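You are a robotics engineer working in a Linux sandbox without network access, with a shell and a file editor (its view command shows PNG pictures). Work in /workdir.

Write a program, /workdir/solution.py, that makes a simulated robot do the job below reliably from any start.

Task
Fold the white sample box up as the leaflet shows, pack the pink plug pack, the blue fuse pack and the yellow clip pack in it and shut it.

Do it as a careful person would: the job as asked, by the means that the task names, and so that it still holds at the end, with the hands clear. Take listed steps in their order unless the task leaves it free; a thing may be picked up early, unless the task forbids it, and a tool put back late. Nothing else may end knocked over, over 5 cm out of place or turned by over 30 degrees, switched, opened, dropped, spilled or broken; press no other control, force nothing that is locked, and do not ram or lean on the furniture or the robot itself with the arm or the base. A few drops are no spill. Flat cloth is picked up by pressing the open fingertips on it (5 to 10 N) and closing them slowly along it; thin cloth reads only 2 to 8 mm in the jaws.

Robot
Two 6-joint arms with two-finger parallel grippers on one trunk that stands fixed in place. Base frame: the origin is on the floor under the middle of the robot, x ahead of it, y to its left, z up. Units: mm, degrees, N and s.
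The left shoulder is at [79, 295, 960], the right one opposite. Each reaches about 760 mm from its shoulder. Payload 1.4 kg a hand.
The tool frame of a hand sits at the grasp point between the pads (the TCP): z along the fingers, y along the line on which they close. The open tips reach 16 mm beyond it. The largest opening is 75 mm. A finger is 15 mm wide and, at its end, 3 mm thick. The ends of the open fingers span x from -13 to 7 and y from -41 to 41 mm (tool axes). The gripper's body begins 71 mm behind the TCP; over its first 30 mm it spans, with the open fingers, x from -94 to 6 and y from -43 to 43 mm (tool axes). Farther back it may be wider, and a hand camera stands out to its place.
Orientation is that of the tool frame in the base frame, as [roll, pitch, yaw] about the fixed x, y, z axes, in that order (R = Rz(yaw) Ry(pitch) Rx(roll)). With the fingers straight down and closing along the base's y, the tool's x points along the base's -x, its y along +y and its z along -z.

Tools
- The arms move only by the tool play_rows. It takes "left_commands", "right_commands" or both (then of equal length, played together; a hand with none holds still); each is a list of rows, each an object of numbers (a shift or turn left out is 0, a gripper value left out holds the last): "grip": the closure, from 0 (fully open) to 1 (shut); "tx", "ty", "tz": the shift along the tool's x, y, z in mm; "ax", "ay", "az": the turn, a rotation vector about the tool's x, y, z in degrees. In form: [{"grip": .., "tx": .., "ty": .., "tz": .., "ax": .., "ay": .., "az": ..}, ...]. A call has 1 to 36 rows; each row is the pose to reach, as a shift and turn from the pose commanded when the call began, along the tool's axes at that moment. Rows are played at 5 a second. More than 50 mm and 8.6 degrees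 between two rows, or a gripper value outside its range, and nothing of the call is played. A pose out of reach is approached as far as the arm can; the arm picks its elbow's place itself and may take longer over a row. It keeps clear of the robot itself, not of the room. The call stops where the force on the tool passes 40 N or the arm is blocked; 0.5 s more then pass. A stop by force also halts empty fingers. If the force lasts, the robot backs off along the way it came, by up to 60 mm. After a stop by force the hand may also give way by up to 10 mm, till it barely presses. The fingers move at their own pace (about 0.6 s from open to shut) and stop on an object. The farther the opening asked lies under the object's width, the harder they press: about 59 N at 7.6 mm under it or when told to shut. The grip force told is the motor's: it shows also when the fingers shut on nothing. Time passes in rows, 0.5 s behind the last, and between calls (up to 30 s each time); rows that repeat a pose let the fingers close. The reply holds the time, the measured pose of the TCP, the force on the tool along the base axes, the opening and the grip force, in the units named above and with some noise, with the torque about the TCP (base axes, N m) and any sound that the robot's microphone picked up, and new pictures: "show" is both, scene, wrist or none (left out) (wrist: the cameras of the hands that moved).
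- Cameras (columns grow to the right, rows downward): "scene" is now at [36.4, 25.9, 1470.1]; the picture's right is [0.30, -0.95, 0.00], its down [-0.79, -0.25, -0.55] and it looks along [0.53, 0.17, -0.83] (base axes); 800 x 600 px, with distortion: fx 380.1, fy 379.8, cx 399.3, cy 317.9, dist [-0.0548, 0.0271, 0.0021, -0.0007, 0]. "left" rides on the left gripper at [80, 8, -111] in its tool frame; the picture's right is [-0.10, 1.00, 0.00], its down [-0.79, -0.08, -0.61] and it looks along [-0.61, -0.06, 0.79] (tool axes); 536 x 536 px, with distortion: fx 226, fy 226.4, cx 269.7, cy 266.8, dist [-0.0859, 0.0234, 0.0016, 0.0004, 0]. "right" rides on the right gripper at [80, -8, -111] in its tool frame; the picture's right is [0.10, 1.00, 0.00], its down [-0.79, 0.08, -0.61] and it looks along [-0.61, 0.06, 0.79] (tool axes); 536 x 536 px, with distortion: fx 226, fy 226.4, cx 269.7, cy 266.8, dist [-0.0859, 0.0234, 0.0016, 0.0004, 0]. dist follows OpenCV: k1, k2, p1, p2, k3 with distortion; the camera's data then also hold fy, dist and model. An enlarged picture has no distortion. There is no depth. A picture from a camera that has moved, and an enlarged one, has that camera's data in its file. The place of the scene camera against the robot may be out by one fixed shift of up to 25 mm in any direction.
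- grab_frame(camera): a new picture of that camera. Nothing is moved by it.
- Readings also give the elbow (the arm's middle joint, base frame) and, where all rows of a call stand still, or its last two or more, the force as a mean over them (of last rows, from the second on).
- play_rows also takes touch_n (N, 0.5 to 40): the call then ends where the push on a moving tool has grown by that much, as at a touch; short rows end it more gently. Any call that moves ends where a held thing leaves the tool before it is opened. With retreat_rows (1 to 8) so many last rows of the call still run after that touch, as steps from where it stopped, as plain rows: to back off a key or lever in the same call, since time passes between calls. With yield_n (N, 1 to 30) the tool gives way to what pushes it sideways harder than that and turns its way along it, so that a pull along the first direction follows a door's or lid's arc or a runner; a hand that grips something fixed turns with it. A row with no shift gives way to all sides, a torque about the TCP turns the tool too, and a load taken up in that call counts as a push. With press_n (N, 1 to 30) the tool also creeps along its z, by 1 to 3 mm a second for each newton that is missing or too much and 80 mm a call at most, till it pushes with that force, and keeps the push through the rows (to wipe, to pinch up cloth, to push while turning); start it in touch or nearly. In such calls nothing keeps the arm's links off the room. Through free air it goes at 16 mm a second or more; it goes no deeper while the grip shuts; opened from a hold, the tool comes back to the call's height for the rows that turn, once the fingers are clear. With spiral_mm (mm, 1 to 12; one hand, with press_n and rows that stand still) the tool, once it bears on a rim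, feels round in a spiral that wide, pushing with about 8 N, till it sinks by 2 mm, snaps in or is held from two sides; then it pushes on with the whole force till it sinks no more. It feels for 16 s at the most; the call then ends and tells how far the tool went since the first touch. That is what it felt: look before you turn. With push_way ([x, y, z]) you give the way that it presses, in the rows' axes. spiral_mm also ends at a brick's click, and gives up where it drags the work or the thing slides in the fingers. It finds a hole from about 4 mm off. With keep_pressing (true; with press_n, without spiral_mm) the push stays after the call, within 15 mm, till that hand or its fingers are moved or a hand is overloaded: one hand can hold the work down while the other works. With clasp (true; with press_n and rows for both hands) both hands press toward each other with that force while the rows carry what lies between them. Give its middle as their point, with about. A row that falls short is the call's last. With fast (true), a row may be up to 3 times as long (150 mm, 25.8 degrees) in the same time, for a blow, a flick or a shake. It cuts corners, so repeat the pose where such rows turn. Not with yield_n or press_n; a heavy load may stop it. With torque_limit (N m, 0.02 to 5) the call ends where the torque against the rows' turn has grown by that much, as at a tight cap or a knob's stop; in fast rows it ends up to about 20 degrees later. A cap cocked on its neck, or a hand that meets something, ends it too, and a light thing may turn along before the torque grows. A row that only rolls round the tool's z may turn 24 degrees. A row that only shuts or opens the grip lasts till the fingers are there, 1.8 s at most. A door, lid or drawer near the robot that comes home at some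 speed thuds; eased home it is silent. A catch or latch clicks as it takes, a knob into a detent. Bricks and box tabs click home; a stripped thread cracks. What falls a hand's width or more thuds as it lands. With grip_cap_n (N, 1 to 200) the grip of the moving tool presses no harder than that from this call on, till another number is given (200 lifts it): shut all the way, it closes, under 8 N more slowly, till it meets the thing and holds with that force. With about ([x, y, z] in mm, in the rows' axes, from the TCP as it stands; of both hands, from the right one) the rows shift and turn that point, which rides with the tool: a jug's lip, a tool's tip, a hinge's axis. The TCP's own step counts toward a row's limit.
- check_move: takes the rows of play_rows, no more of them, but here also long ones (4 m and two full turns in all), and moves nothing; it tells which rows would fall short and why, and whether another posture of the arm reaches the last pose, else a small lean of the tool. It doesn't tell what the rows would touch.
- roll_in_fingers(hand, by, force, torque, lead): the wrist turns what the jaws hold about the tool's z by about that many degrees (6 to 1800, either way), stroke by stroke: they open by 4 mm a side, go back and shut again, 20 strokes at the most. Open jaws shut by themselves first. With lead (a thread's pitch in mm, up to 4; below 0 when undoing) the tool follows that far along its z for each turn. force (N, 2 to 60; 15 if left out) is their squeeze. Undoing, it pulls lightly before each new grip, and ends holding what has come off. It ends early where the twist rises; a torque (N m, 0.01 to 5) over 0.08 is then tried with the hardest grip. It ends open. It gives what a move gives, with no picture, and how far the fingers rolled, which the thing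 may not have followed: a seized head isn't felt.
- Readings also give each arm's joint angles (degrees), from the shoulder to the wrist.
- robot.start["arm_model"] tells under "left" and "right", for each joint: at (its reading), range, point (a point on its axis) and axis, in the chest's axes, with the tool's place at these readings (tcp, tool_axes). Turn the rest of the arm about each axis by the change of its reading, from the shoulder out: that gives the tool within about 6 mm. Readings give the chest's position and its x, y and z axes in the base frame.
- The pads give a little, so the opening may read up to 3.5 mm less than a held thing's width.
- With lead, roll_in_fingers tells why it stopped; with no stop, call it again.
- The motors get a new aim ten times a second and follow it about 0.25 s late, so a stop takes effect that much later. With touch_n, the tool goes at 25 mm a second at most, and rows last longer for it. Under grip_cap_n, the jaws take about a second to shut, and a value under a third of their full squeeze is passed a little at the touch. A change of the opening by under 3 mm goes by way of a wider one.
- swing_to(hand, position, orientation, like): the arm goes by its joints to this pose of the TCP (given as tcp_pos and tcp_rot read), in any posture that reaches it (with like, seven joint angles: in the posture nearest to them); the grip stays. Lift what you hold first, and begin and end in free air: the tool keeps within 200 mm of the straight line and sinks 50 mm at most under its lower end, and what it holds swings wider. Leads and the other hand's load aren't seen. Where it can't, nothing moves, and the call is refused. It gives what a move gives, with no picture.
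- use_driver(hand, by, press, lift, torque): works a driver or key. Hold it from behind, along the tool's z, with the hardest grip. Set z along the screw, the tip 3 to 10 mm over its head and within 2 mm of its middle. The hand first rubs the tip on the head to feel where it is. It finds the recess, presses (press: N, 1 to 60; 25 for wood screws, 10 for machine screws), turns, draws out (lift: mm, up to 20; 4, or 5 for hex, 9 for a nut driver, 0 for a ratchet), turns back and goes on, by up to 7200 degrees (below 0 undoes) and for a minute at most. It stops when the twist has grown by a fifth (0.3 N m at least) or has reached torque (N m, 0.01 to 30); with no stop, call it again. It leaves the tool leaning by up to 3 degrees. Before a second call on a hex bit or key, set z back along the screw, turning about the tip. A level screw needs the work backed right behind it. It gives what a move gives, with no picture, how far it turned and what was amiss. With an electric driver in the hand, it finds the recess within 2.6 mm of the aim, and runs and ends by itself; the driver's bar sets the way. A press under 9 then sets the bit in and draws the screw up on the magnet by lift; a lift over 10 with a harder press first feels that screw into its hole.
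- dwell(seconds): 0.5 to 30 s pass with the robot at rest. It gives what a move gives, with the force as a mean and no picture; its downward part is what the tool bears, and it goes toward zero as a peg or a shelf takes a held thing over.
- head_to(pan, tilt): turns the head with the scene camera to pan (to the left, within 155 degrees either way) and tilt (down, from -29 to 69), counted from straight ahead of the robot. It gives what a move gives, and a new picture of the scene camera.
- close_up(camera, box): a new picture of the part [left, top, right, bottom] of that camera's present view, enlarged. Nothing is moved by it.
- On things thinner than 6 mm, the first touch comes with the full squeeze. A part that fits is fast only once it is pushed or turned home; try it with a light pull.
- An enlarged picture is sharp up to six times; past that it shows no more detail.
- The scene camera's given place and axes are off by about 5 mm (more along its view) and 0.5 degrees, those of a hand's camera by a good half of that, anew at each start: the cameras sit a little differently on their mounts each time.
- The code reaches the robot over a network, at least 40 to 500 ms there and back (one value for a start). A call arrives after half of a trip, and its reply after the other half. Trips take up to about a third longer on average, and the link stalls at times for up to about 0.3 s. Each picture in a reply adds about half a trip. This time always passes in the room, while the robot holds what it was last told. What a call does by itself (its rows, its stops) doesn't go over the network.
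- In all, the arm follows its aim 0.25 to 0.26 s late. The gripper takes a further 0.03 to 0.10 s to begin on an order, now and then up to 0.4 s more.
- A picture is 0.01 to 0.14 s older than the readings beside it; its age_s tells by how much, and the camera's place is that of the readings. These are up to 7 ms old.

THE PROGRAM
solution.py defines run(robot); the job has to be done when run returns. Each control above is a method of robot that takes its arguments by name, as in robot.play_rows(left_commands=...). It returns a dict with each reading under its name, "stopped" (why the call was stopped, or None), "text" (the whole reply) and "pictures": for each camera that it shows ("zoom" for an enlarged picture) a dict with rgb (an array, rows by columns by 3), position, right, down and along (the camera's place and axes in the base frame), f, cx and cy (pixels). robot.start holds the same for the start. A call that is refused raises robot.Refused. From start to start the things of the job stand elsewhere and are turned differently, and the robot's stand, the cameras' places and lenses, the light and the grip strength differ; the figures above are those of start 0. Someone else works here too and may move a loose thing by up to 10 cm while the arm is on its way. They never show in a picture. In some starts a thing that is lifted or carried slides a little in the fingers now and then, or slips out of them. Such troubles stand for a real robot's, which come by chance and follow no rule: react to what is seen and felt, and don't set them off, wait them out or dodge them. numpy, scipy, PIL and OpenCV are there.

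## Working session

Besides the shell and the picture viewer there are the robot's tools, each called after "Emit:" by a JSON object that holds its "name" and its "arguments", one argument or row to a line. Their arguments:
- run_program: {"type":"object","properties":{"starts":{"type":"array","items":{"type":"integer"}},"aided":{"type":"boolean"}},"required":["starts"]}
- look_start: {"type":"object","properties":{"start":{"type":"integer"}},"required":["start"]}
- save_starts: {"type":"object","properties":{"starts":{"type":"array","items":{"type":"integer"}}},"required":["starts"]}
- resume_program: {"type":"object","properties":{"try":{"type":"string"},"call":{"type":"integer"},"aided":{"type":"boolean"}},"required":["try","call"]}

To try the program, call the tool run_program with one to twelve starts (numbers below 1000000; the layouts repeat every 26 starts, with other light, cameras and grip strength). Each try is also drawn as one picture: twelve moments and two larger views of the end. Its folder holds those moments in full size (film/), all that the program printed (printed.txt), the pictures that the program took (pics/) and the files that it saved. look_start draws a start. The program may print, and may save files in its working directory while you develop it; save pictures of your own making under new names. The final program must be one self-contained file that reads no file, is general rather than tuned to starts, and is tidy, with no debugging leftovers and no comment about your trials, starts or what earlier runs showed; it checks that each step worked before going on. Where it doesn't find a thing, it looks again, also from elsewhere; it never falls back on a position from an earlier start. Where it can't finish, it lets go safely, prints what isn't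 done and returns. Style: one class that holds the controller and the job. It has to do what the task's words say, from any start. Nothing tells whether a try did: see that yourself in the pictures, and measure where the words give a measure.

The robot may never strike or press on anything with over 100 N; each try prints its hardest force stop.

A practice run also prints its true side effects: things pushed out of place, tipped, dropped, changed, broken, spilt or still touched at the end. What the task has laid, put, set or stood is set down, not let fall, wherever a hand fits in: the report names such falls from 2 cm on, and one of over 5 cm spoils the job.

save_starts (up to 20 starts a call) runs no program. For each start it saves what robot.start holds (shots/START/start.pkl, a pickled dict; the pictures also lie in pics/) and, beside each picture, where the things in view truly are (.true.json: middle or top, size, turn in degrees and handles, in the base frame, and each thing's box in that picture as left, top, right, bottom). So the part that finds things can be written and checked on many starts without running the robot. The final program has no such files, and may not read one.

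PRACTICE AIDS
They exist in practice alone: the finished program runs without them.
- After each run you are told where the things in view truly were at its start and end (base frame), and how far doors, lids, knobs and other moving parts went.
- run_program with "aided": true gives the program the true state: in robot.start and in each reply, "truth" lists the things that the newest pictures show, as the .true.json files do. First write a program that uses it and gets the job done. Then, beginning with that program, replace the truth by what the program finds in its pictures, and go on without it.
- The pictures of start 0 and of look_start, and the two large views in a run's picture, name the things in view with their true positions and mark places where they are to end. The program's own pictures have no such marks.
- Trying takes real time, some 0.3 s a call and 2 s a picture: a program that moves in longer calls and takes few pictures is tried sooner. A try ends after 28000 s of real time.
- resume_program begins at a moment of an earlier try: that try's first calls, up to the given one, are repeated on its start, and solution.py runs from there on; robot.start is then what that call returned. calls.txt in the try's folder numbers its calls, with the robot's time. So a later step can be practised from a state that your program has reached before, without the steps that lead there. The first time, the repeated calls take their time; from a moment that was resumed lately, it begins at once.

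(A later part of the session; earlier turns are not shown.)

```bash
cd /workdir; cat src/15_room* src/30_hold* src/35_shift* src/40_fold*
```

```text
    # ---------------------------------------------------------------- keeping clear

    @staticmethod
    def finger_balls(opening):
        """Balls (x, y, z, radius in the tool frame) that fill the two fingers."""
        balls = []
        for back in (1.4, 5, 10, 16, 23, 31, 40, 50, 61, 74):
            radius = np.interp(back, (0, 28, 55, 75), (1.35, 3.3, 8.5, 12))
            edge = np.interp(back, (0, 61, 72), (-6, -66, -92))
            for x in np.linspace(7 - radius, edge + radius, 3 + int(back / 14)):
                balls += [(x, s * (opening / 2 + radius), 16 - back, radius) for s in (-1, 1)]
        return np.array(balls)

    def bulk(self, hand, tools, opening):
        """Centres and radii of balls that fill a hand and its forearm, for tool poses in the box frame."""
        balls = [(x, y, -86, 17) for x in (-79, -56, -32, -9) for y in (-28, 0, 28)]
        balls += [(-44, 0, -115, 31), (-44, 0, -140, 31), (-44, 0, -166, 36), (88, 9 if hand == "left" else -9, -122, 20)]
        balls = np.vstack([self.finger_balls(opening), balls, [(x, 0, -128, 11) for x in range(-5, 70, 17)]])
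        centres = moved_by(tools, balls[:, :3])
        q = np.radians(self.inverse(hand, inv(self.arm_base[hand]) @ self.box @ tools))[..., None, :]
        upper, fore, wrist = q[..., 1], q[..., 1] + q[..., 2] - np.radians(ELBOW_BEND), q[..., 1:4].sum(-1)
        along, down, out, radii = np.array([(1, 1, 45, 36), (1, 0.5, 35, 32), (1, 0, 0, 46), (0.8, 0, 0, 46), (0.6, 0, 0, 48),
                                            (0.4, 0, 0, 52), (0.2, 0, 0, 60), (0, 0, 0, 70)]).T
        reach = (SHOULDER_OUT + UPPER_ARM * np.sin(upper) + along * FOREARM * np.sin(fore)
                 + down * WRIST_LINK * np.sin(wrist) - out * np.cos(wrist))
        up = (UPPER_ARM * np.cos(upper) + along * FOREARM * np.cos(fore)
              + down * WRIST_LINK * np.cos(wrist) + out * np.sin(wrist))
        arm = self.shoulder[hand] + np.stack([reach * np.cos(q[..., 0]), reach * np.sin(q[..., 0]), up], -1)
        return np.concatenate([centres, apply(inv(self.box) @ self.arm_base[hand], arm)], -2), np.r_[balls[:, 3], radii]

    @staticmethod
    def gap(one, other):
        """The least distance between two sets of balls; the first may hold many poses."""
        (a, ra), (b, rb) = one, other
        squares = (a ** 2).sum(-1)[..., None] + (b ** 2).sum(-1) - 2 * a @ b.T
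        return (np.sqrt(np.maximum(squares, 0)) - rb - ra[:, None]).min((-1, -2))

    def panel_pose(self, name, angles=None):
        """What takes a panel from the flat blank to its place in the box frame; the rim's two creases bend alike."""
        parent, point, axis, _ = PANELS[name]
        if parent is None:
            return pose()
        crease = pose([*point, CARD / 2], turn("z", np.degrees(np.arctan2(axis[1], axis[0]))))
        angle = {**self.angle, **(angles or {})}["rim" if name == "inner" else name]
        return self.panel_pose(parent, angles) @ crease @ pose(rotation=turn("x", angle)) @ inv(crease)

    def box_points(self, angles=None):
        """Points along the edges of all panels, in the box frame."""
        return np.vstack([apply(self.panel_pose(n, angles), self.rim_points(tuple(p[3]), 8.0)[0]) for n, p in PANELS.items()])

    def pack_gap(self, points, names=PACKS):
        """How far points of the box frame are from the nearest of some packs."""
        gaps = [norm(np.maximum(abs(apply(inv(place) @ self.box, points)) - size / 2, 0), axis=-1)
                for name, (place, size) in self.packs.items() if name in names]
        return np.min(gaps + [np.full(points.shape[:-1], np.inf)], 0)

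    def card_gap(self, bulk, names=PANELS, angles=None):
        """The least distance from a hand's balls to some panels."""
        gaps = []
        for name in names:
            local = apply(inv(self.panel_pose(name, angles)), bulk[0])
            gaps.append(np.hypot(np.maximum(outside(PANELS[name][3], local), 0), local[..., 2] - CARD / 2) - CARD / 2 - bulk[1])
        return np.min(gaps, (0, -1))

    def world_gap(self, bulk):
        """The least distance from a hand's balls to the robot's trunk and to what stands around the box."""
        centres, radii = apply(self.box, bulk[0]), bulk[1]
        base = apply(self.table, centres)
        trunk = np.hypot(np.maximum(base[..., 0] - TRUNK_FRONT, 0), np.maximum(base[..., 2] - TRUNK_TOP, 0))
        clutter = np.interp(norm(centres[..., :2], axis=-1), (150, 160, 290, 300), (0, 20, 20, 65))
        above = np.where(radii > 10, centres[..., 2] - clutter, np.inf)
        behind = -apply(inv(self.leaflet @ pose(rotation=turn("y", LEAFLET_LEAN))), centres)[..., 0]
        return (np.min([trunk, above, behind], 0) - radii).min(-1)

    def other_gap(self, hand, bulk):
        """The least distance from a hand's balls to the other hand, as it stands and as it is aimed."""
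        hand = other(hand)
        return np.min([self.gap(bulk, self.bulk(hand, inv(self.box) @ tool, self.opening[hand]))
                       for tool in (self.where(hand), self.aim(hand))], 0)

    def reach_room(self, hand, tools):
        """How much room the joints have at poses in the box frame, weighed like a distance."""
        joints = self.joints_for(hand, self.box @ tools)
        rooms, bend = 3 * np.minimum(joints - JOINT_LOW, JOINT_HIGH - joints), np.radians(joints[..., 2] - ELBOW_BEND)
        rooms[..., 2] = (UPPER_ARM + FOREARM) / 8 * bend * abs(bend) - 10
        return rooms.min(-1)

    def hand_room(self, hand, tools, opening):
        """How much room a hand has at some poses, in its joints and among what stands around."""
        return np.minimum(self.reach_room(hand, tools) - 3, self.world_gap(self.bulk(hand, tools, opening)))

    def travel(self, hand, goal, opening, within=2.5):
        """Go up, over the box and the other hand, and down to a pose in the box frame."""
        if self.holder == hand:
            self.let_up(hand)
        if hand in self.unsure or norm((self.aim(hand) - self.where(hand))[:3, 3]) > 12:
            self.regain(hand)
        start, frame = inv(self.box) @ self.aim(hand), inv(self.box) @ self.arm_base[hand]
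        parked = self.inverse(hand, PARKED[hand]) + self.joint_error[hand]
        ways, height = [], max(self.box_points()[:, 2].max(), 20) + 55
        for detour in (0.0, 0.3, 0.6, 1.0):
            ends = [pose([0, 0, max(0, height - p[2, 3])]) @ p for p in (start, goal)]
            a, b = self.within_range(self.inverse(hand, inv(frame) @ ends), 2)
            t = np.linspace(0, 1, 2 + int((abs(a - b).max() + detour * abs(a - parked).max()) / 14))[:, None]
            way = frame @ self.forward(hand, a + (b - a) * t + 4 * t * (1 - t) * detour * (parked - (a + b) / 2))
            bulk = self.bulk(hand, way, max(opening, self.opening[hand]))
            gaps = np.min([self.world_gap(bulk), self.other_gap(hand, bulk) - 10, self.card_gap(bulk)], 0)
            ways.append((min(gaps.min(), gaps[0] - 2, gaps[-1] - 2, 15), -detour, list(way)))
        way = max(ways, key=lambda w: w[:2])[2] + [goal]
        self.push(hand, way, 40.0, [self.opening[hand]] + [opening] * (len(way) - 1))
        self.settle(hand, within)

    def park(self, hand):
        if norm(self.command[hand][:3, 3] - PARKED[hand][:3, 3]) > 30:
            self.travel(hand, inv(self.box) @ self.true_pose(hand, PARKED[hand]), self.opening[hand], np.inf)

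    def clear_hands(self):
        """Let go of whatever is gripped and park both hands, the holding one last."""
        for hand in sorted(HANDS, key=lambda h: h == self.holder) * 3:
            width = self.reading[hand + "_gripper_width"]
            try:
                if width > self.opening[hand] + 2:
                    self.move(hand, [], opening=min(width + 12, FULL_OPENING), rest=3)
                self.park(hand)
            except (Astray, self.robot.Refused) as why:
                print("Parking again:", why)

    # ---------------------------------------------------------------- holding the box down

    @staticmethod
    def merged(*bulks):
        """One set of balls out of several, each of which may hold many poses."""
        return (np.vstack([c.reshape(-1, 3) for c, _ in bulks]),
                np.concatenate([np.broadcast_to(r, c.shape[:-1]).ravel() for c, r in bulks]))

    def raised(self, angles=None):
        """The panels that do not lie flat."""
        return [n for n in PANELS if self.panel_pose(n, angles)[2, 2] < 0.99]

    def plan_hold(self, hand, spots, force, work, stages):
        """The best pose in which shut fingers press on one of some spots, and how much room it has.

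        It keeps clear of the balls that the working hand sweeps, and of the panels at each of some stages.
        """
        spot, way, lean, spin = (a.ravel() for a in np.meshgrid(
            range(len(spots)), np.arange(0, 360, 15), np.arange(10, 59, 8), np.arange(0, 360, 30)))
        rotations = turn("z", way) @ turn("y", lean) @ turn("z", spin) @ DOWN
        corners = np.c_[np.clip(-40 * rotations[:, 2, :2], (-6, -2.7), (7, 2.7)), np.full(len(spot), TIP)]
        tools = placed(np.array([[*s, CARD] for s in spots])[spot], rotations, corners)
        aims = self.pushing(hand, tools, [0, 0, -force])
        room = np.minimum(self.reach_room(hand, tools), self.reach_room(hand, aims) + 12)
        cost = 0.12 * lean + 1.0 * spot + self.whims(len(spot))
        best = (-np.inf, -np.inf, None)
        for k in np.argsort(cost - np.minimum(room, 25)):
            if min(room[k], 25) - cost[k] <= best[0]:
                break
            bulk = self.bulk(hand, tools[k], 0)
            least = min(25, room[k], self.world_gap(bulk) + 5, self.gap(bulk, work) - 12)
            if least - cost[k] > best[0]:
                least = min(least, self.gap(self.bulk(hand, aims[k], 0), work) - 10,
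                            *(self.card_gap(bulk, self.raised(s), s) + 15 for s in stages if self.raised(s)))
            if least - cost[k] > best[0]:
                best = (least - cost[k], least, tools[k])
        return best[1:]

    def hold_for(self, strokes, spots, force, stages):
        """Choose one of some strokes, and press the box down with the other hand, clear of it.

        A stroke is its merit, its hand, and that hand's poses, aims and openings.
        """
        best, tried = (-np.inf, None, None), []
        for stroke in strokes:
            merit, hand, tools, aims, openings = stroke[:5]
            if merit <= best[0] or len(tried) == 8:
                break
            if any(h == hand and norm(to_step(inv(t) @ tools[0])[3:]) < 35 for h, t in tried):
                continue
            tried.append((hand, tools[0]))
            some = np.linspace(0, len(tools) - 1, 5).round().astype(int)
            work = self.merged(*[self.bulk(hand, np.array([tools[k], aims[k], pose([0, 0, 45]) @ tools[k]]), openings[k])
                                 for k in some])
            room, hold = self.plan_hold(other(hand), spots, force, work, stages)
            if room > 5 and merit + min(room - 18, 0) > best[0]:
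                best = (merit + min(room - 18, 0), stroke[1:], hold)
        _, stroke, hold = best
        if stroke is None:
            raise Astray("there is no room for both hands at the box")
        holder = other(stroke[0])
        self.approach(holder, pose([0, 0, 14]) @ hold, 0)
        self.move(holder, [pose([0, 0, -4]) @ hold, self.pushing(holder, hold, [0, 0, -force])], 10.0)
        self.holder = holder
        return stroke

    def let_up(self, hand):
        """Take the load off the holding hand and lift it a little."""
        tool, self.holder = inv(self.box) @ self.where(hand), None
        self.move(hand, [tool, pose([0, 0, 18]) @ tool], 14.0)

    # ---------------------------------------------------------------- bringing the box within reach

    def ground_room(self, points):
        """How much room a fingertip has at points of the box frame: beside the packs, and where the table surely is."""
        on_table = 2 * (-4 - outside(self.ground, apply(self.box, points)))
        return np.minimum(np.where(points[..., 2] > 0, np.inf, on_table), self.pack_gap(points) - 9)

    def step_room(self, step, shifts):
        """How much room the hands would have for a step after each of some shifts of the box."""
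        if step in PINCHES:
            width, places = PINCHES[step]
            rows = [(-2, FULL_OPENING, 0, PINCH_PUSH, PINCH_PULL, 0), (26, 30, 0, PINCH_PUSH, PINCH_PULL, 0)]
            return np.max([self.pinch_room((hand, shifts @ self.crease_frame(step, along), flip, tilt), 70 - width, rows)[1].min(-1)
                           for hand, along, flip, tilt in product(HANDS, places[-2:], (1, -1), TILTS)], 0)
        if step.endswith(" ear"):
            courses = self.ear_courses(step)[1]
            best = courses[np.argsort(-self.ear_room(step, courses))[:4]]
            return np.max([self.ear_room(step, shifts[:, None] @ course) for course in best], 0) - 2
        strokes, spots = STRADDLES[step]
        rooms = [np.max([self.straddle_room((hand, shifts @ self.crease_frame(panel), flip, tilt), rows) - 0.2 * abs(tilt)
                         for tilt in range(-32, 33, 8)], 0) for (hand, panel, flip), rows in strokes.items()]
        return np.min(rooms + [self.ground_room(moved_by(shifts, spots)).min(-1)], 0)

    def shift_costs(self, shifts):
        """What speaks against each of some shifts of the box; the first of them is none.

        The box may hang over the table's edge, and nudge a pack that surely stays on the table.
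        """
        stages = np.stack([shifts, from_step(to_step(shifts) / 2)])
        edges = moved_by(self.box @ stages, self.box_points()[::2])
        toward_robot = self.ground - 300 * self.leaflet[:3, 0]
        within = 6 - outside(np.vstack([self.ground, toward_robot]), edges).max((0, 2))
        before_trunk = apply(self.table, edges)[..., 0].min((0, 2)) - TRUNK_FRONT
        borne = -35 - outside(self.ground, moved_by(self.box @ shifts, [(0, -30, 0), (0, 75, 0)])).max(1)
        rooms, steps = np.transpose([within, before_trunk, borne]), abs(to_step(shifts))
        costs = np.where((rooms < np.minimum(rooms[0], 0)).any(1), np.inf, 0.04 * norm(steps[:, :2], axis=1) + 0.1 * steps[:, 5])
        for name, (place, _) in self.packs.items():
            nudged = self.pack_gap(apply(inv(self.box), edges), [name]).min((0, 2))
            stays = outside(self.ground, (self.box @ shifts @ inv(self.box) @ place)[:, :3, 3]) < -22
            costs += np.where(nudged < min(4, max(nudged[0], 0.1)), np.where(stays, 9, np.inf), 0)
        return np.r_[0, costs[1:]]

    def best_shift(self, steps):
        """The least shift of the box that makes room for a step and, if it can, for those that follow."""
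        x, y, yaw = (np.r_[0, a.ravel()] for a in np.meshgrid(range(-132, 73, 12), range(-120, 76, 15), range(-36, 37, 6)))
        shifts = pose(np.c_[x, y, 0 * x], turn("z", yaw))
        costs = self.shift_costs(shifts)
        shifts, costs = shifts[costs < np.inf], costs[costs < np.inf]
        first, *later = (self.step_room(step, shifts) for step in steps)
        merits = np.minimum(first, 10) + 3 * np.minimum(first, 5) + 0.4 * sum(np.clip(room, -15, 8) for room in later)
        best = np.argsort(costs - merits)[:12]
        return shifts[max(best, key=lambda k: merits[k] - costs[k] + (k > 0) * 2 * min(self.side_grip(shifts[k])[0], 0))]

    def side_grip(self, shift):
        """The best way to hold a side from above through a shift: its merit, hand and pose."""
        plans = []
        for side, hand, y, flip, tilt in product(("near side", "far side"), HANDS, (0, 20, -20), (1, -1), TILTS):
            sign = np.sign(PANELS[side][1][0])
            grasp = placed(apply(self.panel_pose(side), (101 * sign, y, CARD / 2)), turn("y", sign * (90 - self.angle[side]))
                           @ turn("x", tilt) @ turn("z", 90 * flip) @ DOWN, (0, 0, 8))
            ends = np.array([grasp @ pose([0, 0, -35]), grasp, shift @ grasp, shift @ grasp @ pose([0, 0, -50])])
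            if self.angle[side] >= 45:
                room = min(self.reach_room(hand, ends).min(), self.world_gap(self.bulk(hand, ends, 30)).min(), 20)
                plans.append((room - 0.2 * abs(tilt) - 0.1 * abs(y) + 3 * (hand == "left") - 2 * sign, hand, grasp))
        return max(plans, key=lambda p: p[0])

    def slide_box(self, shift):
        """Take the box by a side and slide it over the table."""
        if apart(shift, pose()) > 1:
            _, hand, grasp = self.side_grip(shift)
            self.approach(hand, grasp @ pose([0, 0, -35]), 34)
            self.push(hand, [grasp], 10.0)
            self.push(hand, [], opening=0, rest=4, grip_cap_n=30)
            self.push(hand, [pose([0, 0, 2]) @ shift @ grasp], 6.0, rest=1)
            self.box = self.box @ shift
            self.settle(hand, 4)
            self.push(hand, [grasp] * 4 + [grasp @ pose([0, 0, -50])], 15.0, 34)

    def make_room(self, *steps):
        """Slide the box, if need be, to where the hands have room for the first of some steps."""
        setbacks = self.setbacks
        self.repeat(lambda: self.slide_box(self.best_shift(steps)), [],
                    lambda: self.angle["near side"] < 45 or self.step_room(steps[0], pose()[None])[0] > 0, 3, None)
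        self.setbacks = setbacks

    # ---------------------------------------------------------------- folding a panel with one hand

    @staticmethod
    def crease_frame(panel, along=0.0):
        """A frame on the table under a panel's crease, with x toward its free edge."""
        _, point, axis, _ = PANELS[panel]
        return pose([*point, 0], turn("z", np.degrees(np.arctan2(axis[0], -axis[1])))) @ pose([0, along, 0])

    def pinch_poses(self, way, inset, rows, most=MOST_GIVE):
        """Poses and aims of a hand whose inner fingertip stands on the card, inset from a crease.

        A row holds the inward roll, the opening, the tip's height over the card, the push down, the pull inward
        and the share of the push that the outer fingertip bears.
        """
        hand, crease, flip, tilt = way
        roll, opening, height, down, inward, share = np.array(rows, float).T
        upright, zero = turn("x", tilt) @ turn("z", 90 * flip) @ DOWN, 0 * roll
        inner = np.c_[zero + np.clip(-40 * upright[2, 0], -6, 7), flip * opening / 2, zero + TIP]
        lift = CARD + height + 2 * np.sin(np.radians(np.maximum(roll, 0)))
        tools = crease[..., None, :, :] @ placed(np.c_[zero - inset, zero, lift], turn("y", -roll) @ upright, inner)
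        forces = np.c_[-inward, zero, -down] @ inv(crease[..., :3, :3])
        return tools, self.pushing(hand, tools, forces, inner - np.outer(share * flip * opening, [0, 1, 0]), most)

    def pinch_room(self, way, inset, rows):
        """The poses of a pinch, and how much room the arm has at each."""
        tools, aims = self.pinch_poses(way, inset, rows, PASSING_GIVE)
        tips = self.ground_room(moved_by(way[1], [(-inset, 0, 0), (FULL_OPENING - inset + 2, 0, 1)])).min(-1, keepdims=True)
        return tools, np.minimum(np.minimum(self.reach_room(way[0], tools) - 3, self.reach_room(way[0], aims)), tips)

    def pinch_strength(self, way, inset):
        """The share of a pinch's usual forces that the soft arm can bring up."""
        tools, aims = self.pinch_poses(way, inset, [(0, FULL_OPENING, 0, PINCH_PUSH, PINCH_PULL, 0)], np.inf)
        return min(1.0, 0.85 * PASSING_GIVE / norm((aims - tools)[0, :3, 3]))

    @staticmethod
    def pinched_angle(width, inset, roll, opening):
        """How far a panel is bent when the outer finger bears on it."""
        beyond = opening - inset * np.cos(np.radians(roll)) - CARD / 2
        if beyond > 0:
            return roll + np.degrees(np.arccos(min(beyond / width, 1)))
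        return roll + 90 + np.degrees(np.arctan2(-beyond, inset * np.sin(np.radians(roll)) + CARD))

    def plan_pinch(self, panel, inset, openings):
        """How far a pinch can roll, and the hand, place, way round and tilt that suit it best."""
        rolls, ears_count = np.arange(-2, 31, 4), panel != "rim" and self.angle["far back ear"] > 45
        others = [n for n in self.raised() if (ears_count if n.endswith(" ear") else not self.rides_on(n, [panel]))]
        rows = [(r, openings[int(r > 10)], 0, PINCH_PUSH, PINCH_PULL, 0) for r in rolls]
        best = (-np.inf, 0, None)
        choices = list(product(TILTS, HANDS, enumerate(PINCHES[panel][1]), (1, -1)))
        for (tilt, hand, (rank, along), flip), whim in zip(choices, self.whims(len(choices))):
            way = hand, self.crease_frame(panel, along), flip, tilt
            heading = (inv(self.box @ way[1]) @ self.where(hand))[1, 0]
            bonus = whim + 3 * (hand == "left") - flip * heading - 0.7 * rank - 0.25 * abs(tilt - 22 * flip * (panel == "rim"))
            if 35 + bonus <= best[0]:
                continue
            tools, room = self.pinch_room(way, inset, rows)
            if room[0] > 0:
                bulk = self.bulk(hand, tools, openings[1])
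                room = np.min([room, self.world_gap(bulk) - 3] + [self.card_gap(bulk, [n]) - 3 for n in others], 0)
            top = rolls[np.cumprod(room > 0) > 0].max(initial=-99)
            score = min(top, 30) + min(room[0], 20) / 4 + bonus + 20 * (self.pinch_strength(way, inset) - 1)
            if score > best[0]:
                best = (score, top, way)
        return best[1:]

    def pinch(self, panel, goal, seconds):
        """Stand one fingertip beside a crease, take the panel's edge with the other, and roll and close the hand.

        The edge slides up the pad, and lets the jaws close, only once the panel stands steeply between them.
        """
        width, bent = PINCHES[panel][0], max(self.bent(panel), 0)
        rise = np.sin(np.radians(bent))
        edge = width * np.cos(np.radians(bent)) + CARD / 2 * rise
        inset = min(FULL_OPENING - 5 - edge, width + 6)
        span, wide, push = inset + edge, FULL_OPENING, np.interp(bent, (20, 50), (PINCH_PUSH, 17))
        top, way = self.plan_pinch(panel, inset, (span, span - 10 - 40 * rise))
        if top < 14:
            raise Astray("the box's %s is out of reach" % panel)

        def aims_for(rows, most=MOST_GIVE):
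            return list(self.pinch_poses(way, inset, rows, most)[1])

        steep = np.degrees(np.arcsin(min(rise + inset / width * np.sin(np.radians(top)), 1)))
        jammed = inset * np.cos(np.radians(top)) + width * np.cos(np.radians(steep))
        shut = max((w for w in range(4, 66) if self.pinched_angle(width, inset, top, w) >= goal), default=4)
        hand, shut = way[0], max(shut, (jammed - 9) * (steep < 32))
        likely = np.interp(steep, (35, 62), (max(jammed, shut), shut))
        above, *landing = self.pinch_poses(way, inset - 4.5, [(-2.3, wide, z, 0, 0, 0) for z in (12 + width * rise, 4, 0, -4, -9)])[0]
        self.approach(hand, above, wide)
        self.push(hand, landing + aims_for([(-2.3, wide, 0, 0.8 * push, 2, 0.35)]), 12.0)

        rolls, pull = np.linspace(3, top, 2 + int(top / 8)), np.interp(bent, (15, 30), (PINCH_PULL, 0.6 * PINCH_PULL))
        rows = [(-2.3, span, 0, push, pull * t, 0.45 - 0.3 * t) for t in (0.4, 0.6, 0.7, 0.8, 0.9, 1)]
        rows += [(r, max(span - r * (0.3 + 0.8 * rise), likely), 0, push, np.interp(r, (10, 25), (pull, 4)), -0.1) for r in rolls]
        aims = aims_for(rows, np.r_[[MOST_GIVE] * 5, np.interp([0, *rolls], (10, 25), (PASSING_GIVE, 125))][:, None])
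        aims += aims_for([(top, max(likely, shut + 8), 0, push, 2, 0)] * 6)
        grip = PINCH_GRIP * self.pinch_strength(way, inset)
        release = aims_for([(top, w, 0, down, 0, 0) for w, down in (((likely + wide) / 2, 16), (wide, 14), (wide, 12), (wide, 8), (wide, 0))])
        if steep > 66:
            self.push(hand, aims + aims_for([(top, shut, 0, 14, 2, 0)], 70), 40.0, shut, grip_cap_n=grip)
            self.wait(seconds)
            self.push(hand, release, 40.0, wide)
        else:
            aims += aims[-1:] * (MOST_ROWS - len(self.rows_for(hand, aims + release, 40.0, 0)[0]))
            self.push(hand, aims + release, 40.0, [shut] * len(aims) + [wide] * len(release), grip_cap_n=grip)
        self.push(hand, aims_for([(top - 8, wide, 15, 0, 0, 0), (0, wide, 65, 0, 0, 0)]))

    def bent(self, panel):
        """How far a panel is bent; the narrow rim counts with both its creases."""
        return self.angle[panel] * (1 + (panel == "rim"))

    def bend(self, panel, goal, seconds, enough, *later):
        """Bend a panel toward one angle, for some seconds, till it springs back no farther than to another."""
        def act():
            self.make_room(panel, *later)
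            self.pinch(panel, goal + 4 * self.setbacks, seconds)

        self.repeat(act, [panel], lambda: self.bent(panel) >= enough, 8, "the box's %s would not fold up" % panel)
```

```bash
cd /workdir; cat src/45* src/50* src/70* src/80* src/90*; cat exp/f1.py; cat b; cat build.py; ps aux | grep vt6 | head -3
```

```text
    # ---------------------------------------------------------------- the ears

    def against(self, panel, angles, rotations, point, opening=0.0):
        """Poses in which the fingers touch a panel's outer face with their tip by a point of it, and where they touch."""
        frame, balls = self.panel_pose(panel, angles), self.finger_balls(opening)
        local = placed([*point, 0], frame[:3, :3].T @ rotations, (0, 0, TIP))
        centres = moved_by(local, balls[:, :3])
        depths = centres[..., 2] + balls[:, 3] - 3 * np.maximum(outside(PANELS[panel][3], centres) - 2, 0)
        local[..., 2, 3] -= depths.max(-1)
        return frame @ local, np.take_along_axis(centres, depths.argmax(-1)[..., None, None], -2)[..., 0, :2]

    def ear_courses(self, ear):
        """The stages of an ear's sweep, the courses on which shut fingers can do it, and their merits.

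        The fingers have to bear low on the ear and far from its crease, or the side tips inward and the ear jams.
        """
        side, (x, y), _, _ = PANELS[ear]
        angles = np.linspace(15, EAR_SWEEPS[ear], 8)
        stages = [{ear: -14}, {ear: 0}] + [{ear: a, side: np.interp(a, (55, 140), (84, 72))} for a in angles]
        way, lean, spin = (a.ravel() for a in np.meshgrid(np.arange(0, 360, 20), np.arange(8, 57, 8), np.arange(0, 360, 20)))
        rotations = turn("z", way) @ turn("y", lean) @ turn("z", spin) @ DOWN
        tools, touches = (np.stack(a, 1) for a in zip(*[
            self.against(ear, s, rotations, (np.sign(x) * np.interp(s[ear], (40, 100), (84, 87)), y + 35 * np.sign(y)))
            for s in stages]))
        tools[..., 2, 3] += np.maximum(7.5 - moved_by(tools, [(0, 0, TIP)])[..., 0, 2], 0)
        heights, radii = np.moveaxis(abs(touches[:, 2:] - (np.sign(x) * 71.5, y)), -1, 0)
        tipping = (heights * np.cos(np.radians(angles)) / radii).max(1)
        merits = 0.5 * np.minimum(radii.min(1), 32) - 0.1 * lean - 30 * tipping
        good = np.flatnonzero((tipping < 0.75) & (radii.min(1) > 22))
        good = good[self.card_gap(self.bulk(HANDS[y < 0], tools[good], 0), [side, "floor"]).min(1) > 3]
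        return stages, tools[good], merits[good]

    def ear_room(self, ear, courses):
        """How much room the hand at an ear's end of the box has on some courses, and over their ends."""
        tools = np.concatenate([courses[:, ::3], pose([0, 0, 50]) @ courses[:, [0, -6]]], 1)
        return self.hand_room(HANDS["front" in ear], tools, 0).min(1)

    def ear_strokes(self, ear):
        """The strokes that sweep an ear inward, best first, and some stages of the sweep."""
        hand, (stages, tools, merits) = HANDS["front" in ear], self.ear_courses(ear)
        aims = self.pushing(hand, tools, [self.panel_pose(ear, s)[:3, 2] * 1.7 * (s[ear] > 0) for s in stages])
        room = self.ear_room(ear, tools)
        merits = merits + np.minimum(room, 15) + self.whims(len(room))
        return [(merits[k], hand, tools[k], aims[k], np.zeros(len(stages))) for k in np.argsort(-merits) if room[k] > -4], stages[3::2]

    def sweep_ear(self, ear):
        """Sweep an ear far into the box, so that it stays across the box's end."""
        end, (strokes, stages) = np.sign(PANELS[ear][1][1]), self.ear_strokes(ear)
        hand, tools, aims, _ = self.hold_for(strokes, [(0, -end * y) for y in (40, 85, 130)], 12, stages)
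        self.travel(hand, pose([0, 0, 45]) @ tools[0], 0)
        self.push(hand, aims, 12.0)
        self.wait(7)
        self.move(hand, [*tools[:-7:-1], pose([0, 0, 50]) @ tools[-6]], 15.0)

    def fold_ear(self, ear, *later):
        def act():
            self.make_room(ear, *later)
            self.sweep_ear(ear)

        self.repeat(act, [ear, PANELS[ear][0]], lambda: self.angle[ear] >= 74, 5, "the box's %s would not fold in" % ear)

    def ear_press(self, ears):
        """Poses and openings in which the left fingers' backs press one or both back ears down from above.

        Each finger goes along with its ear's tip, which moves inward as the ear pulls its side upright.
        """
        points = np.array([[apply(self.panel_pose(e, {PANELS[e][0]: a}), (np.sign(PANELS[e][1][0]) * 107, 100, CARD / 2))
                            for a in np.linspace(self.angle[PANELS[e][0]], 93, 3)] for e in ears])[:, [0, 0, 0, 0, 0, 1, 1, 2, 2]]
        middles, openings = points.mean(0), np.clip(np.ptp(points[..., 0], axis=0) - 3, 0, FULL_OPENING)
        middles[0, 2] += 16
        plans = []
        for spin, lean in product(range(-24, 25, 12), (40, 34)):
            tools = placed(middles, turn("z", spin) @ turn("x", -lean) @ turn("z", 90) @ DOWN, FINGER_BACK)
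            room = min(self.reach_room("left", tools).min(), self.world_gap(self.bulk("left", tools, 0)).min() + 8, 15)
            plans.append((room - 0.3 * abs(spin) + 0.4 * lean, tools))
        return max(plans, key=lambda p: p[0])[1], list(openings)

    def press_ears(self, ears, force):
        """Hold one or both sides upright by their back ears, and keep the ears from swinging out meanwhile."""
        (above, *tools), openings = self.ear_press(ears)
        self.approach("left", above, openings[0])
        forces = np.outer([0, 0.6, 0.65, 0.7, 0.75, 0.8, 0.9, 1], [0, -0.12 * force, -force])
        self.push("left", self.pushing("left", np.array(tools), forces, FINGER_BACK), 8.0, openings[1:])
        self.holder = "left"

    def right_side(self, side):
        """Press a side upright that has sagged while its ears were folded."""
        def act():
            self.press_ears([side.replace("side", "back ear")], 8)
            self.wait(4)

        self.repeat(act, [side], lambda: self.angle[side] >= 75, 2, None)

    # ---------------------------------------------------------------- working across a crease

    def straddling(self, way, rows):
        """Poses and aims of a hand that closes across a crease.

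        A row holds the place of the inner fingertip (outward, up), the inward roll, the opening, and the push
        (inward, down).
        """
        hand, crease, flip, tilt = way
        out, up, roll, opening, inward, down = np.array([row[:6] for row in rows], float).T
        upright, zero = turn("x", tilt) @ turn("z", 90 * flip) @ DOWN, 0 * roll
        inner = np.c_[zero + np.clip(-40 * upright[2, 0], -6, 7), flip * opening / 2, zero + TIP]
        tools = crease[..., None, :, :] @ placed(np.c_[out, zero, up], turn("y", -roll) @ upright, inner)
        return tools, self.pushing(hand, tools, np.c_[-inward, zero, -down] @ inv(crease[..., :3, :3]), inner)

    def straddle_room(self, way, rows):
        tools, aims = self.straddling(way, rows)
        return np.minimum(self.reach_room(way[0], tools) - 3, self.reach_room(way[0], aims)).min(-1)

    def straddle_way(self, step, post):
        """A hand, its crease and its way round, with the tilt that suits a step best."""
        (hand, panel, flip), rows = post, STRADDLES[step][0][post]

        def merit(way):
            bulk = self.bulk(hand, self.straddling(way, rows)[0], 30)
            return min(self.straddle_room(way, rows), self.world_gap(bulk).min() + 10, 15) - 0.25 * abs(way[3] - 8 * flip)

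        return max(((hand, self.crease_frame(panel), flip, tilt) for tilt in range(-32, 33, 4)), key=merit)

    def follow(self, way, rows, **options):
        """Go through rows under light loads, and make up for what the soft arm falls short by.

        Each row also tells how near the hand has to come, and how many seconds it stays. Card that slides between
        the fingers stops both arms; they then go on.
        """
        hand, extra, hold = way[0], np.zeros(3), inv(self.box) @ self.aim(other(way[0]))
        for tool, aim, (_, _, _, opening, _, down, near, stay) in zip(*self.straddling(way, rows), rows):
            extra = extra * (near < LOOSELY or down > 0)
            for _ in range(4):
                if not self.move(hand, [pose(extra) @ aim], 12.0, opening, int(5 * stay), **options):
                    if "left the tool" not in self.reading["stopped"]:
                        raise Astray("the %s hand was stopped" % hand)
                    self.push(other(hand), [hold], 12.0)
                    continue
                miss = apply(tool, (0, 0, TIP)) - self.tip(hand)
                extra = np.clip(extra + np.clip(0.6 * miss, -5, 5) * (1, 1, near < LOOSELY), -16, 16)
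                if norm(miss) < near:
                    break

    def begin(self, way, rows, go, **options):
        """Go to the first of some rows, and follow the others."""
        go(way[0], self.straddling(way, rows)[0][0], rows[0][3])
        self.follow(way, rows[1:], **options)

    # ---------------------------------------------------------------- the front wall

    def lift_front(self):
        """Get under the front wall's bent end and raise the wall; it sinks back about halfway."""
        self.make_room("front")
        way = self.straddle_way("front", AT_FRONT)
        self.hold_for([(0, "right", *self.straddling(way, WEDGE), [0] * len(WEDGE))], [(0, 15), (0, 25), (0, 35)], 16, [{}])
        self.begin(way, FEEL_TABLE, self.travel)
        level = np.clip(self.tip("right") - apply(self.straddling(way, FEEL_TABLE)[0][-1], (0, 0, TIP)), -2, 6)[2]
        self.follow(way, [(out, up + level, *rest) for out, up, *rest in WEDGE])
        self.angle["front"] = 46

    def roll_front(self):
        """Roll the front wall's end over the ears and down into the box, till its tabs click into their slots.

        The ears of sagging sides stand too high for the rim, so the left hand keeps the sides upright meanwhile.
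        """
        self.make_room("front")
        way = self.straddle_way("front", AT_FRONT)
        rows = ASTRIDE if self.front_caught() else FORK if self.bent("rim") > 62 else PUSH_OVER + TUCK
        self.press_ears(["far back ear", "near back ear"], 16)
        self.begin(way, rows, self.travel, grip_cap_n=40)
        self.angle.update({"front": 90, "rim": 90, "near side": 88, "far side": 88, "near front ear": 90, "far front ear": 90})
        self.follow(way, SQUEEZE)
        self.follow(way, PULL_DOWN, grip_cap_n=10)
        self.follow(way, LEAVE_WALL, grip_cap_n=40)
        self.follow(way, PRESS_RIM)

    def front_caught(self):
        """Whether the front wall stands, as it does only with its tabs in the slots."""
        return self.angle["front"] > 76 and self.bent("rim") > 100

    def fold_front(self):
        self.bend("rim", 80, 1, 11, "front")
        self.repeat(self.lift_front, ["rim", "front"], lambda: self.angle["front"] > 35, 5, "the box's front wall would not rise")
        self.repeat(self.roll_front, ["rim", "front"], lambda: self.front_caught() and self.clicks >= 2, 5,
                    "the box's front wall would not lock")
        self.angle.update(front=90, rim=90)
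    # ---------------------------------------------------------------- the lid

    def lid_rise(self):
        """By how many degrees the lid stands open."""
        return 180 - self.angle["back"] - self.angle["lid"]

    def clamp_front(self, front):
        self.begin(front, CLAMP, self.approach, grip_cap_n=40)
        if not 4 < self.reading["right_gripper_width"] < 15:
            raise Astray("the box's front wall was missed")

    def raise_back(self):
        """Tip the box, get under its lid and raise the back wall by it; the wall sinks back about halfway.

        If the wall has caught under an ear, the lid has bent instead, and the wall itself is lifted.
        """
        front, back = self.straddle_way("lid", AT_FRONT), self.straddle_way("lid", AT_BACK)
        under, lift = (UNDER_BACK, LIFT_BACK) if self.angle["lid"] > 30 else (UNDER_LID, LIFT_LID)
        self.clamp_front(front)
        self.follow(front, TIP_BOX)
        self.angle["back"] += 14
        self.begin(back, under, self.travel)
        self.follow(front, HOLD_BOX)
        self.angle["back"] = 46
        self.follow(back, lift)
        self.follow(front, CLAMP[::-1])

    def turn_lid(self, front, back):
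        """Turn the back wall and the lid over the box, till the flap is a little above the front wall."""
        if self.lid_rise() > 70:
            self.clamp_front(front)
            self.follow(front, HOLD_BOX)
            self.begin(back, TURN_LID[:-2], self.travel)
            self.follow(front, STOP_FRONT)
        else:
            self.begin(front, [TAKE_FLAP[0], STOP_FRONT[-1]], self.approach, grip_cap_n=40)
            self.begin(back, TURN_LID[-5:-2], self.travel)
        self.angle.update(back=55, lid=35)
        self.follow(back, TURN_LID[-2:])

    def close_lid(self):
        """Turn the lid over, tuck its flap behind the front wall and press it flush; the sprung flap keeps it shut."""
        front, back = self.straddle_way("lid", AT_FRONT), self.straddle_way("lid", AT_BACK)
        if self.lid_rise() < 16:
            self.begin(front, PRESS_LID[-1:] + PRESS_LID[2:], self.approach)
        else:
            self.turn_lid(front, back)
            self.follow(front, TAKE_FLAP)
            self.follow(back, STOP_BACK)
            self.holder = "left"
            self.follow(front, [(out - 2 * min(self.setbacks, 2), *rest) for out, *rest in FOLD_FLAP] + PRESS_LID)
            self.follow(back, STOP_BACK[-3:0:-1])
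            self.holder = None
        self.angle.update(back=87, lid=93, flap=87)

    def shut_box(self):
        self.repeat(self.raise_back, ["lid", "back"], lambda: self.angle["back"] > 30, 5, "the box's back wall would not rise")
        self.repeat(self.close_lid, ["lid", "back"], lambda: self.lid_rise() < 3 and self.clear > 0.15, 6,
                    "the lid would not stay shut")
    # ---------------------------------------------------------------- the job

    def get_ready(self):
        for hand in HANDS:
            self.swing(hand, PARKED[hand])
        self.find_blank()
        self.find_leaflet()
        self.find_packs(list(PACKS))
        self.survey_table()
        for hand in HANDS:
            self.repeat(lambda: self.calibrate(hand), [], lambda: self.calibrated(hand), 3,
                        "the %s hand's camera did not see the box" % hand)

    def fold_sides(self):
        self.bend("near side", 142, 12, 74)
        self.bend("far side", 142, 12, 74, "far front ear", "front")

    def fold_ears(self):
        for ear in EAR_SWEEPS:
            self.fold_ear(ear, "far front ear", "front")
        for side in ("far side", "near side"):
            self.right_side(side)

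    def fold_lid_edges(self):
        self.bend("near wing", 160, 8, 84, "flap", "far wing", "lid")
        self.bend("far wing", 160, 8, 84, "flap", "lid")
        self.bend("flap", 104, 2, 50, "lid")

    def run(self):
        steps = [("finding the box and the packs", self.get_ready), ("folding the sides up", self.fold_sides),
                 ("folding the ears in", self.fold_ears), ("locking the front wall", self.fold_front),
                 ("folding the lid's wings and flap", self.fold_lid_edges), ("packing", self.pack_box),
                 ("shutting the box", self.shut_box)]
        while steps:
            try:
                steps[0][1]()
            except (Stuck, self.robot.Refused) as why:
                self.clear_hands()
                print("Stopped: %s. Not done: %s." % (why, ", ".join(name for name, _ in steps)))
                return
            steps.pop(0)
        print("The box is folded, packed and shut.")
import pickle, base64, time
np.set_printoptions(precision=1,suppress=True,linewidth=200)
TN={'':'floor','front wall':'front','wall top':'rim','inner wall':'inner','back wall':'back','lid':'lid','lid flap':'flap'}
for a,b in (('left','near'),('right','far')):
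    TN.update({a+' side':b+' side',a+' front ear':b+' front ear',a+' back ear':b+' back ear',a+' lid wing':b+' wing'})
def short(n): return ''.join(w[0] for w in n.split()).upper() if ' ' in n else n
class Spy:
    def __init__(s,r,n=0): s.r=r; s.n=n; s.start=r.start; s.Refused=r.Refused; s.truth={}; s.fresh={}; s.log=open('log.txt','w'); s.calls=[]
    def __getattr__(s,k):
        f=getattr(s.r,k)
        def g(**kw):
            s.n+=1
            r=f(**kw)
            for t in r.get('truth') or []:
                n=t['name']
                if n.startswith('white sample box') and n[17:] in TN: n=TN[n[17:]]
                s.truth[n]=t
            if r.get('truth'): s.fresh={TN.get(t['name'][17:]):t for t in r['truth'] if t['name'].startswith('white sample box')}
            odd=[l for l in r['text'].split('\n') if not l.startswith(('left_','right_','clock','chest','head')) and 'joints allow' not in l and 'stops so far' not in l and 'an f, cx' not in l]
            print(s.n,k,r.get('clock'),[ (np.array(r[h+'_wrist_force']).tolist(),r[h+'_gripper_width']) for h in HANDS if h+'_wrist_force' in r],odd,r.get('stopped') or '',file=s.log,flush=True)
            for c,p in (r.get('pictures') or {}).items(): p['call']=s.n
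            return r
        return g
class Dev(BoxJob):
    verbose=False; cheat=True; t0=time.time(); c0=time.process_time()
    shown=['front','rim','inner','near front ear','far front ear','near side','far side']
    def __init__(s,robot,state=None):
        s.aided=robot.start.get('truth') is not None
        if state:
            s.__dict__.update(pickle.loads(base64.b64decode(state))); s.robot=Spy(robot,s.ncall); s.reading=s.saved_reading
            if 'scene' in s.__dict__: s.lens={**OLD_LENS,'scene':s.__dict__.pop('scene')}
            for k,v in dict(set_down=set(),clicks=0,setbacks=0,unsure=set(),holder=None,leaflet=pose([170,0,0]),packs={}).items(): s.__dict__.setdefault(k,v)
            for c,p in s.lens.items(): p['rgb']=np.zeros((600,800,3) if c=='scene' else (536,536,3),np.uint8)
            s.aided=True
        else: super().__init__(Spy(robot))
    def state(s):
        d={k:v for k,v in s.__dict__.items() if k not in('robot','reading','verbose','cheat','shown','views') and not callable(v)}
        d['saved_reading']={k:v for k,v in s.reading.items() if k not in('pictures','truth','text','arm_model')}; d['ncall']=s.robot.n
        d['lens']={c:{k:v for k,v in p.items() if k!='rgb' and isinstance(k,str)} for c,p in s.lens.items()}
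        return d
    def keep(s):
        with open('states.pkl','ab') as f: pickle.dump((s.robot.n,pickle.dumps(s.state())),f)
    def move(s,*a,**k):
        r=super().move(*a,**k); s.keep()
        if s.verbose: s.trace(a[0])
        return r
    def say(s,*a): print('#',*a,file=s.robot.log,flush=True)
    def trace(s,h):
        if DRY: return
        f={}
        if s.aided and s.verbose>1: s.robot.grab_frame(camera=h); f=s.robot.fresh
        s.say(s.robot.n,'   ',h[0],s.tip(h),'F',s.force(h).round(),'w%.0f'%s.reading[h+'_gripper_width'],' '.join(f"{short(n)}={f[n]['now']:.0f}" for n in s.shown if n in f),'tilt %s'%f['floor']['tilt'] if f.get('floor',{}).get('tilt',0)>1 else '')
    def true_box(s):
        f=s.robot.fresh; ang={**s.angle,**{n:t['now'] for n,t in f.items() if n and 'now' in t}}
        names=[n for n in f if n and 'centre' in f[n] and 'wing' not in n and n!='inner']
        if len(names)<3: return None
        mid=lambda n:(np.min(PANELS[n][3],0)+np.max(PANELS[n][3],0))/2
        a=np.array([apply(s.panel_pose(n,ang),[*mid(n),1.5]) for n in names])[:,:2]; b=np.array([f[n]['centre'] for n in names])[:,:2]
        za=(a-a.mean(0))@[1,1j]; zb=(b-b.mean(0))@[1,1j]; yaw=np.degrees(np.angle((zb*za.conj()).sum())); R=turn('z',yaw)
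        return pose([*(b.mean(0)-R[:2,:2]@a.mean(0)),750],R)
    def spot_box(s,camera,*a):
        r=super().spot_box(camera,*a); s.views.append((camera,(r[2][0].get('call'),r[2][1],inv(s.box0)@s.box@r[1],round(float(r[0]),2)))); return r
    def read_angles(s,views,*panels):
        if DRY:
            n=panels[0]
            s.clicks+=2*(s.angle['front']>80)
            if len(panels)==1 or ' ear' in n: s.angle[n]=min({'rim':10,'flap':58}.get(n,90),s.angle[n]+(45 if ' ear' not in n else 90))
        else: super().read_angles(views,*panels)
    clear=0
    def look(s,*panels):
        s.verbose=False; s.clear_hands(); s.views=[]; s.box0=s.box; before=pickle.dumps(s.state()); T={}; note=''
        try: super().look(*panels)
        finally:
            if s.aided and not DRY and panels:
                s.robot.grab_frame(camera='scene'); T={n:t['now'] for n,t in s.robot.fresh.items() if n and 'now' in t}
                if 'rim' in T and 'inner' in T: note='(%.0f+%.0f)'%(T['rim'],T['inner'])*('rim' in panels); T['rim']=(T['rim']+T['inner'])/2
                else: T.pop('rim',0)
                T.pop('inner',0)
            with open('looks.pkl','ab') as f: pickle.dump(dict(n=s.robot.n,state=before,panels=panels,views=s.views,truth=T,got=dict(s.angle)),f)
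        s.say(s.robot.n,'LOOK t%.0f/%.0f/%.0f'%(s.reading['clock'],time.time()-s.t0,time.process_time()-s.c0),*[v and v[3] for _,v in s.views],'c%.2f'%s.clear*bool(panels),to_step(s.box)[[0,1,5]],' '.join(f'{short(n)}={a:.0f}'+(f'/{T[n]:.0f}' if n in T else '') for n,a in s.angle.items() if n in panels or abs(a-T.get(n,a))>6),note)
        for n in panels:
            if s.cheat and abs(s.angle[n]-T.get(n,s.angle[n]))>9: s.say('  MISREAD',n); s.angle[n]=T[n]
        s.keep()
    def fit_box(s,view,reach,*a,**k):
        s.score=1
        if DRY: return pose(),1
        r=super().fit_box(view,reach,*a,**k); s.score=r[1]
        if view[0].get('on hand'): s.say(s.robot.n,'  glance %.2f'%r[1],to_step(r[0])[[0,1,5]])
        return r
    def fit_arm(s,h):
        r=super().fit_arm(h); n=len(s.sightings[h])
        if n>4: s.say(s.robot.n,'  cal',h,n,h in s.tip_rays,s.joint_error[h],'res',r[:6*n].reshape(-1,6).std(0),'sag',s.sag[h])
        return r
    def calibrated(s,h): return h in s.sighted_at if DRY else super().calibrated(h)
    def find_blank(s):
        if DRY: s.table=pose([458.36,42.52,750],turn('z',-4.73)); s.arm_base={h:inv(s.table) for h in HANDS}; s.scene_base=inv(s.table)
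        else: super().find_blank()
        s.say('began',int(s.t0-BUILT),'table',to_step(s.table)[[0,1,2,5]])
    def spot_pack(s,view,name,within=np.inf,most_miss=2.4):
        if DRY and name in s.packs: return True
        r=super().spot_pack(view,name,within,most_miss)
        s.say(s.robot.n,'  pack',name[:4],within if within<99 else '',r and (to_step(inv(s.box)@s.packs[name][0])[[0,1,5]],s.packs[name][1])); return r
    def slide_box(s,shift): s.say('  slide',to_step(shift)[[0,1,5]]); super().slide_box(shift)
    def plan_pinch(s,*a):
        top,way=super().plan_pinch(*a); s.say('  pinch',a[0],top,way and (way[0],way[1][:2,3],way[2:]),'inset %.0f'%a[1]); return top,way
    def straddle_way(s,*a):
        w=super().straddle_way(*a); s.say('  way',*a,w[3]); return w
    def attempt(s,act,panels):
        if LIMIT*60<time.time()-BUILT<4*3600: raise Stuck('wall clock limit')
        def told():
            try: act()
            except (Astray,s.robot.Refused) as e: s.say(s.robot.n,'  ASTRAY',type(e).__name__,str(e)[:200]); raise
        super().attempt(told,panels)
    def follow(s,way,rows,**k):
        s.say('  follow',way[0],np.array(rows[-1][:6])); s.verbose=2
        if DRY and rows[-1]==CLAMP[-1]: s.robot.r.block=8
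        try: super().follow(way,rows,**k)
        finally: s.verbose=False
    def press_ears(s,ears,*a):
        s.say('  press',len(ears)); s.verbose=2*(len(ears)>1)
        try: super().press_ears(ears,*a)
        finally: s.verbose=False
    def carry(s,name,hand,grasp,width,goal):
        s.say('  carry',name,hand,width,'lean %.0f'%np.degrees(np.arccos(-grasp[2,2])),to_step(goal)[[0,1,5]]); s.verbose=1
        if DRY: s.robot.r.block=width
        super().carry(name,hand,grasp,width,goal)
        if DRY: s.robot.r.block=0
    def fit_angles(s,*a):
        if not DRY: super().fit_angles(*a)
    def fold_front(s):
        try: super().fold_front()
        except Stuck as e: s.say('FRONT FAILED',e); print('FRONT FAILED'); raise
    def stow(s,*a):
        try: super().stow(*a)
        except Stuck as e: s.say('PACK FAILED',e); print('PACK FAILED')
    def bend(s,n,*a):
        try: super().bend(n,*a)
        except Stuck as e:
            if 'side' in n or 'rim' in n: raise
            s.say('BEND FAILED',e); print('BEND FAILED',n)
    def shut_box(s):
        s.shown=['back','lid','flap','near wing','far wing']; super().shut_box()
    def clearness(s,*a): return 1 if DRY else super().clearness(*a)
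    def snap(s,tag,c=(0,40,0),r=170):
        p,_=s.enlarge(apply(s.box,np.array(c)+np.array([[r*.7,0,0],[-r*.7,0,0],[0,r,0],[0,-r,0]])))
        cv2.imwrite(f'snap_{s.robot.n:03d}_{tag}.jpg',p['rgb'][...,::-1])
DRY=False
OLD_LENS={'left': {'f': 226.0, 'cx': 269.7, 'cy': 266.8, 'fy': 226.4, 'dist': np.array([-0.0859,  0.0234,  0.0016,  0.0004,  0.    ])}, 'right': {'f': 226.0, 'cx': 269.7, 'cy': 266.8, 'fy': 226.4, 'dist': np.array([-0.0859,  0.0234,  0.0016,  0.0004,  0.    ])}}
def run(robot):
    try: Dev(robot).run()
    except Exception:
        import traceback; t=traceback.format_exc(); open('crash.txt','w').write(t); print('CRASH',t[-200:])
#!/bin/sh
# ./b eN [run call] [grep]
cd /workdir; rm -rf /tmp/dry/*
if [ -n "$2" ] && [ "$2" != - ]; then
 d=$(ls -d runs/$2_*); f=/tmp/state.pkl; python3 -c "
import pickle
g=open('$d/states.pkl','rb'); r=None
try:
    while True:
        k,s=pickle.load(g)
        if k==$3: r=s
except EOFError: open('$f','wb').write(r)
" || exit 1
 python3 build.py exp/$1.py $f
else python3 build.py exp/$1.py; fi && python3 dry.py $4
import sys,glob,base64
parts=sorted(glob.glob('src/[0-8]*.py'))
src=''.join(open(p).read() for p in parts)
if len(sys.argv)>1:
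    src+='\n'+open('src/90_dev.py').read()
    src+='\nSTATE=%r\n'%(base64.b64encode(open(sys.argv[2],'rb').read()).decode() if len(sys.argv)>2 else None)
    import time; src+='BUILT=%d; LIMIT=62\n'%time.time()
    src+=open(sys.argv[1]).read()
    src+='''
_run=run
def run(robot):
    try: _run(robot)
    except Stuck as e: print('STUCK',e)
'''
else: src=src.rstrip()+'\n\n\ndef run(robot):\n    BoxJob(robot).run()\n'
compile(src,'solution.py','exec')
open('solution.py','w').write(src)
open('core.py','w').write(''.join(open(p).read() for p in parts))
```

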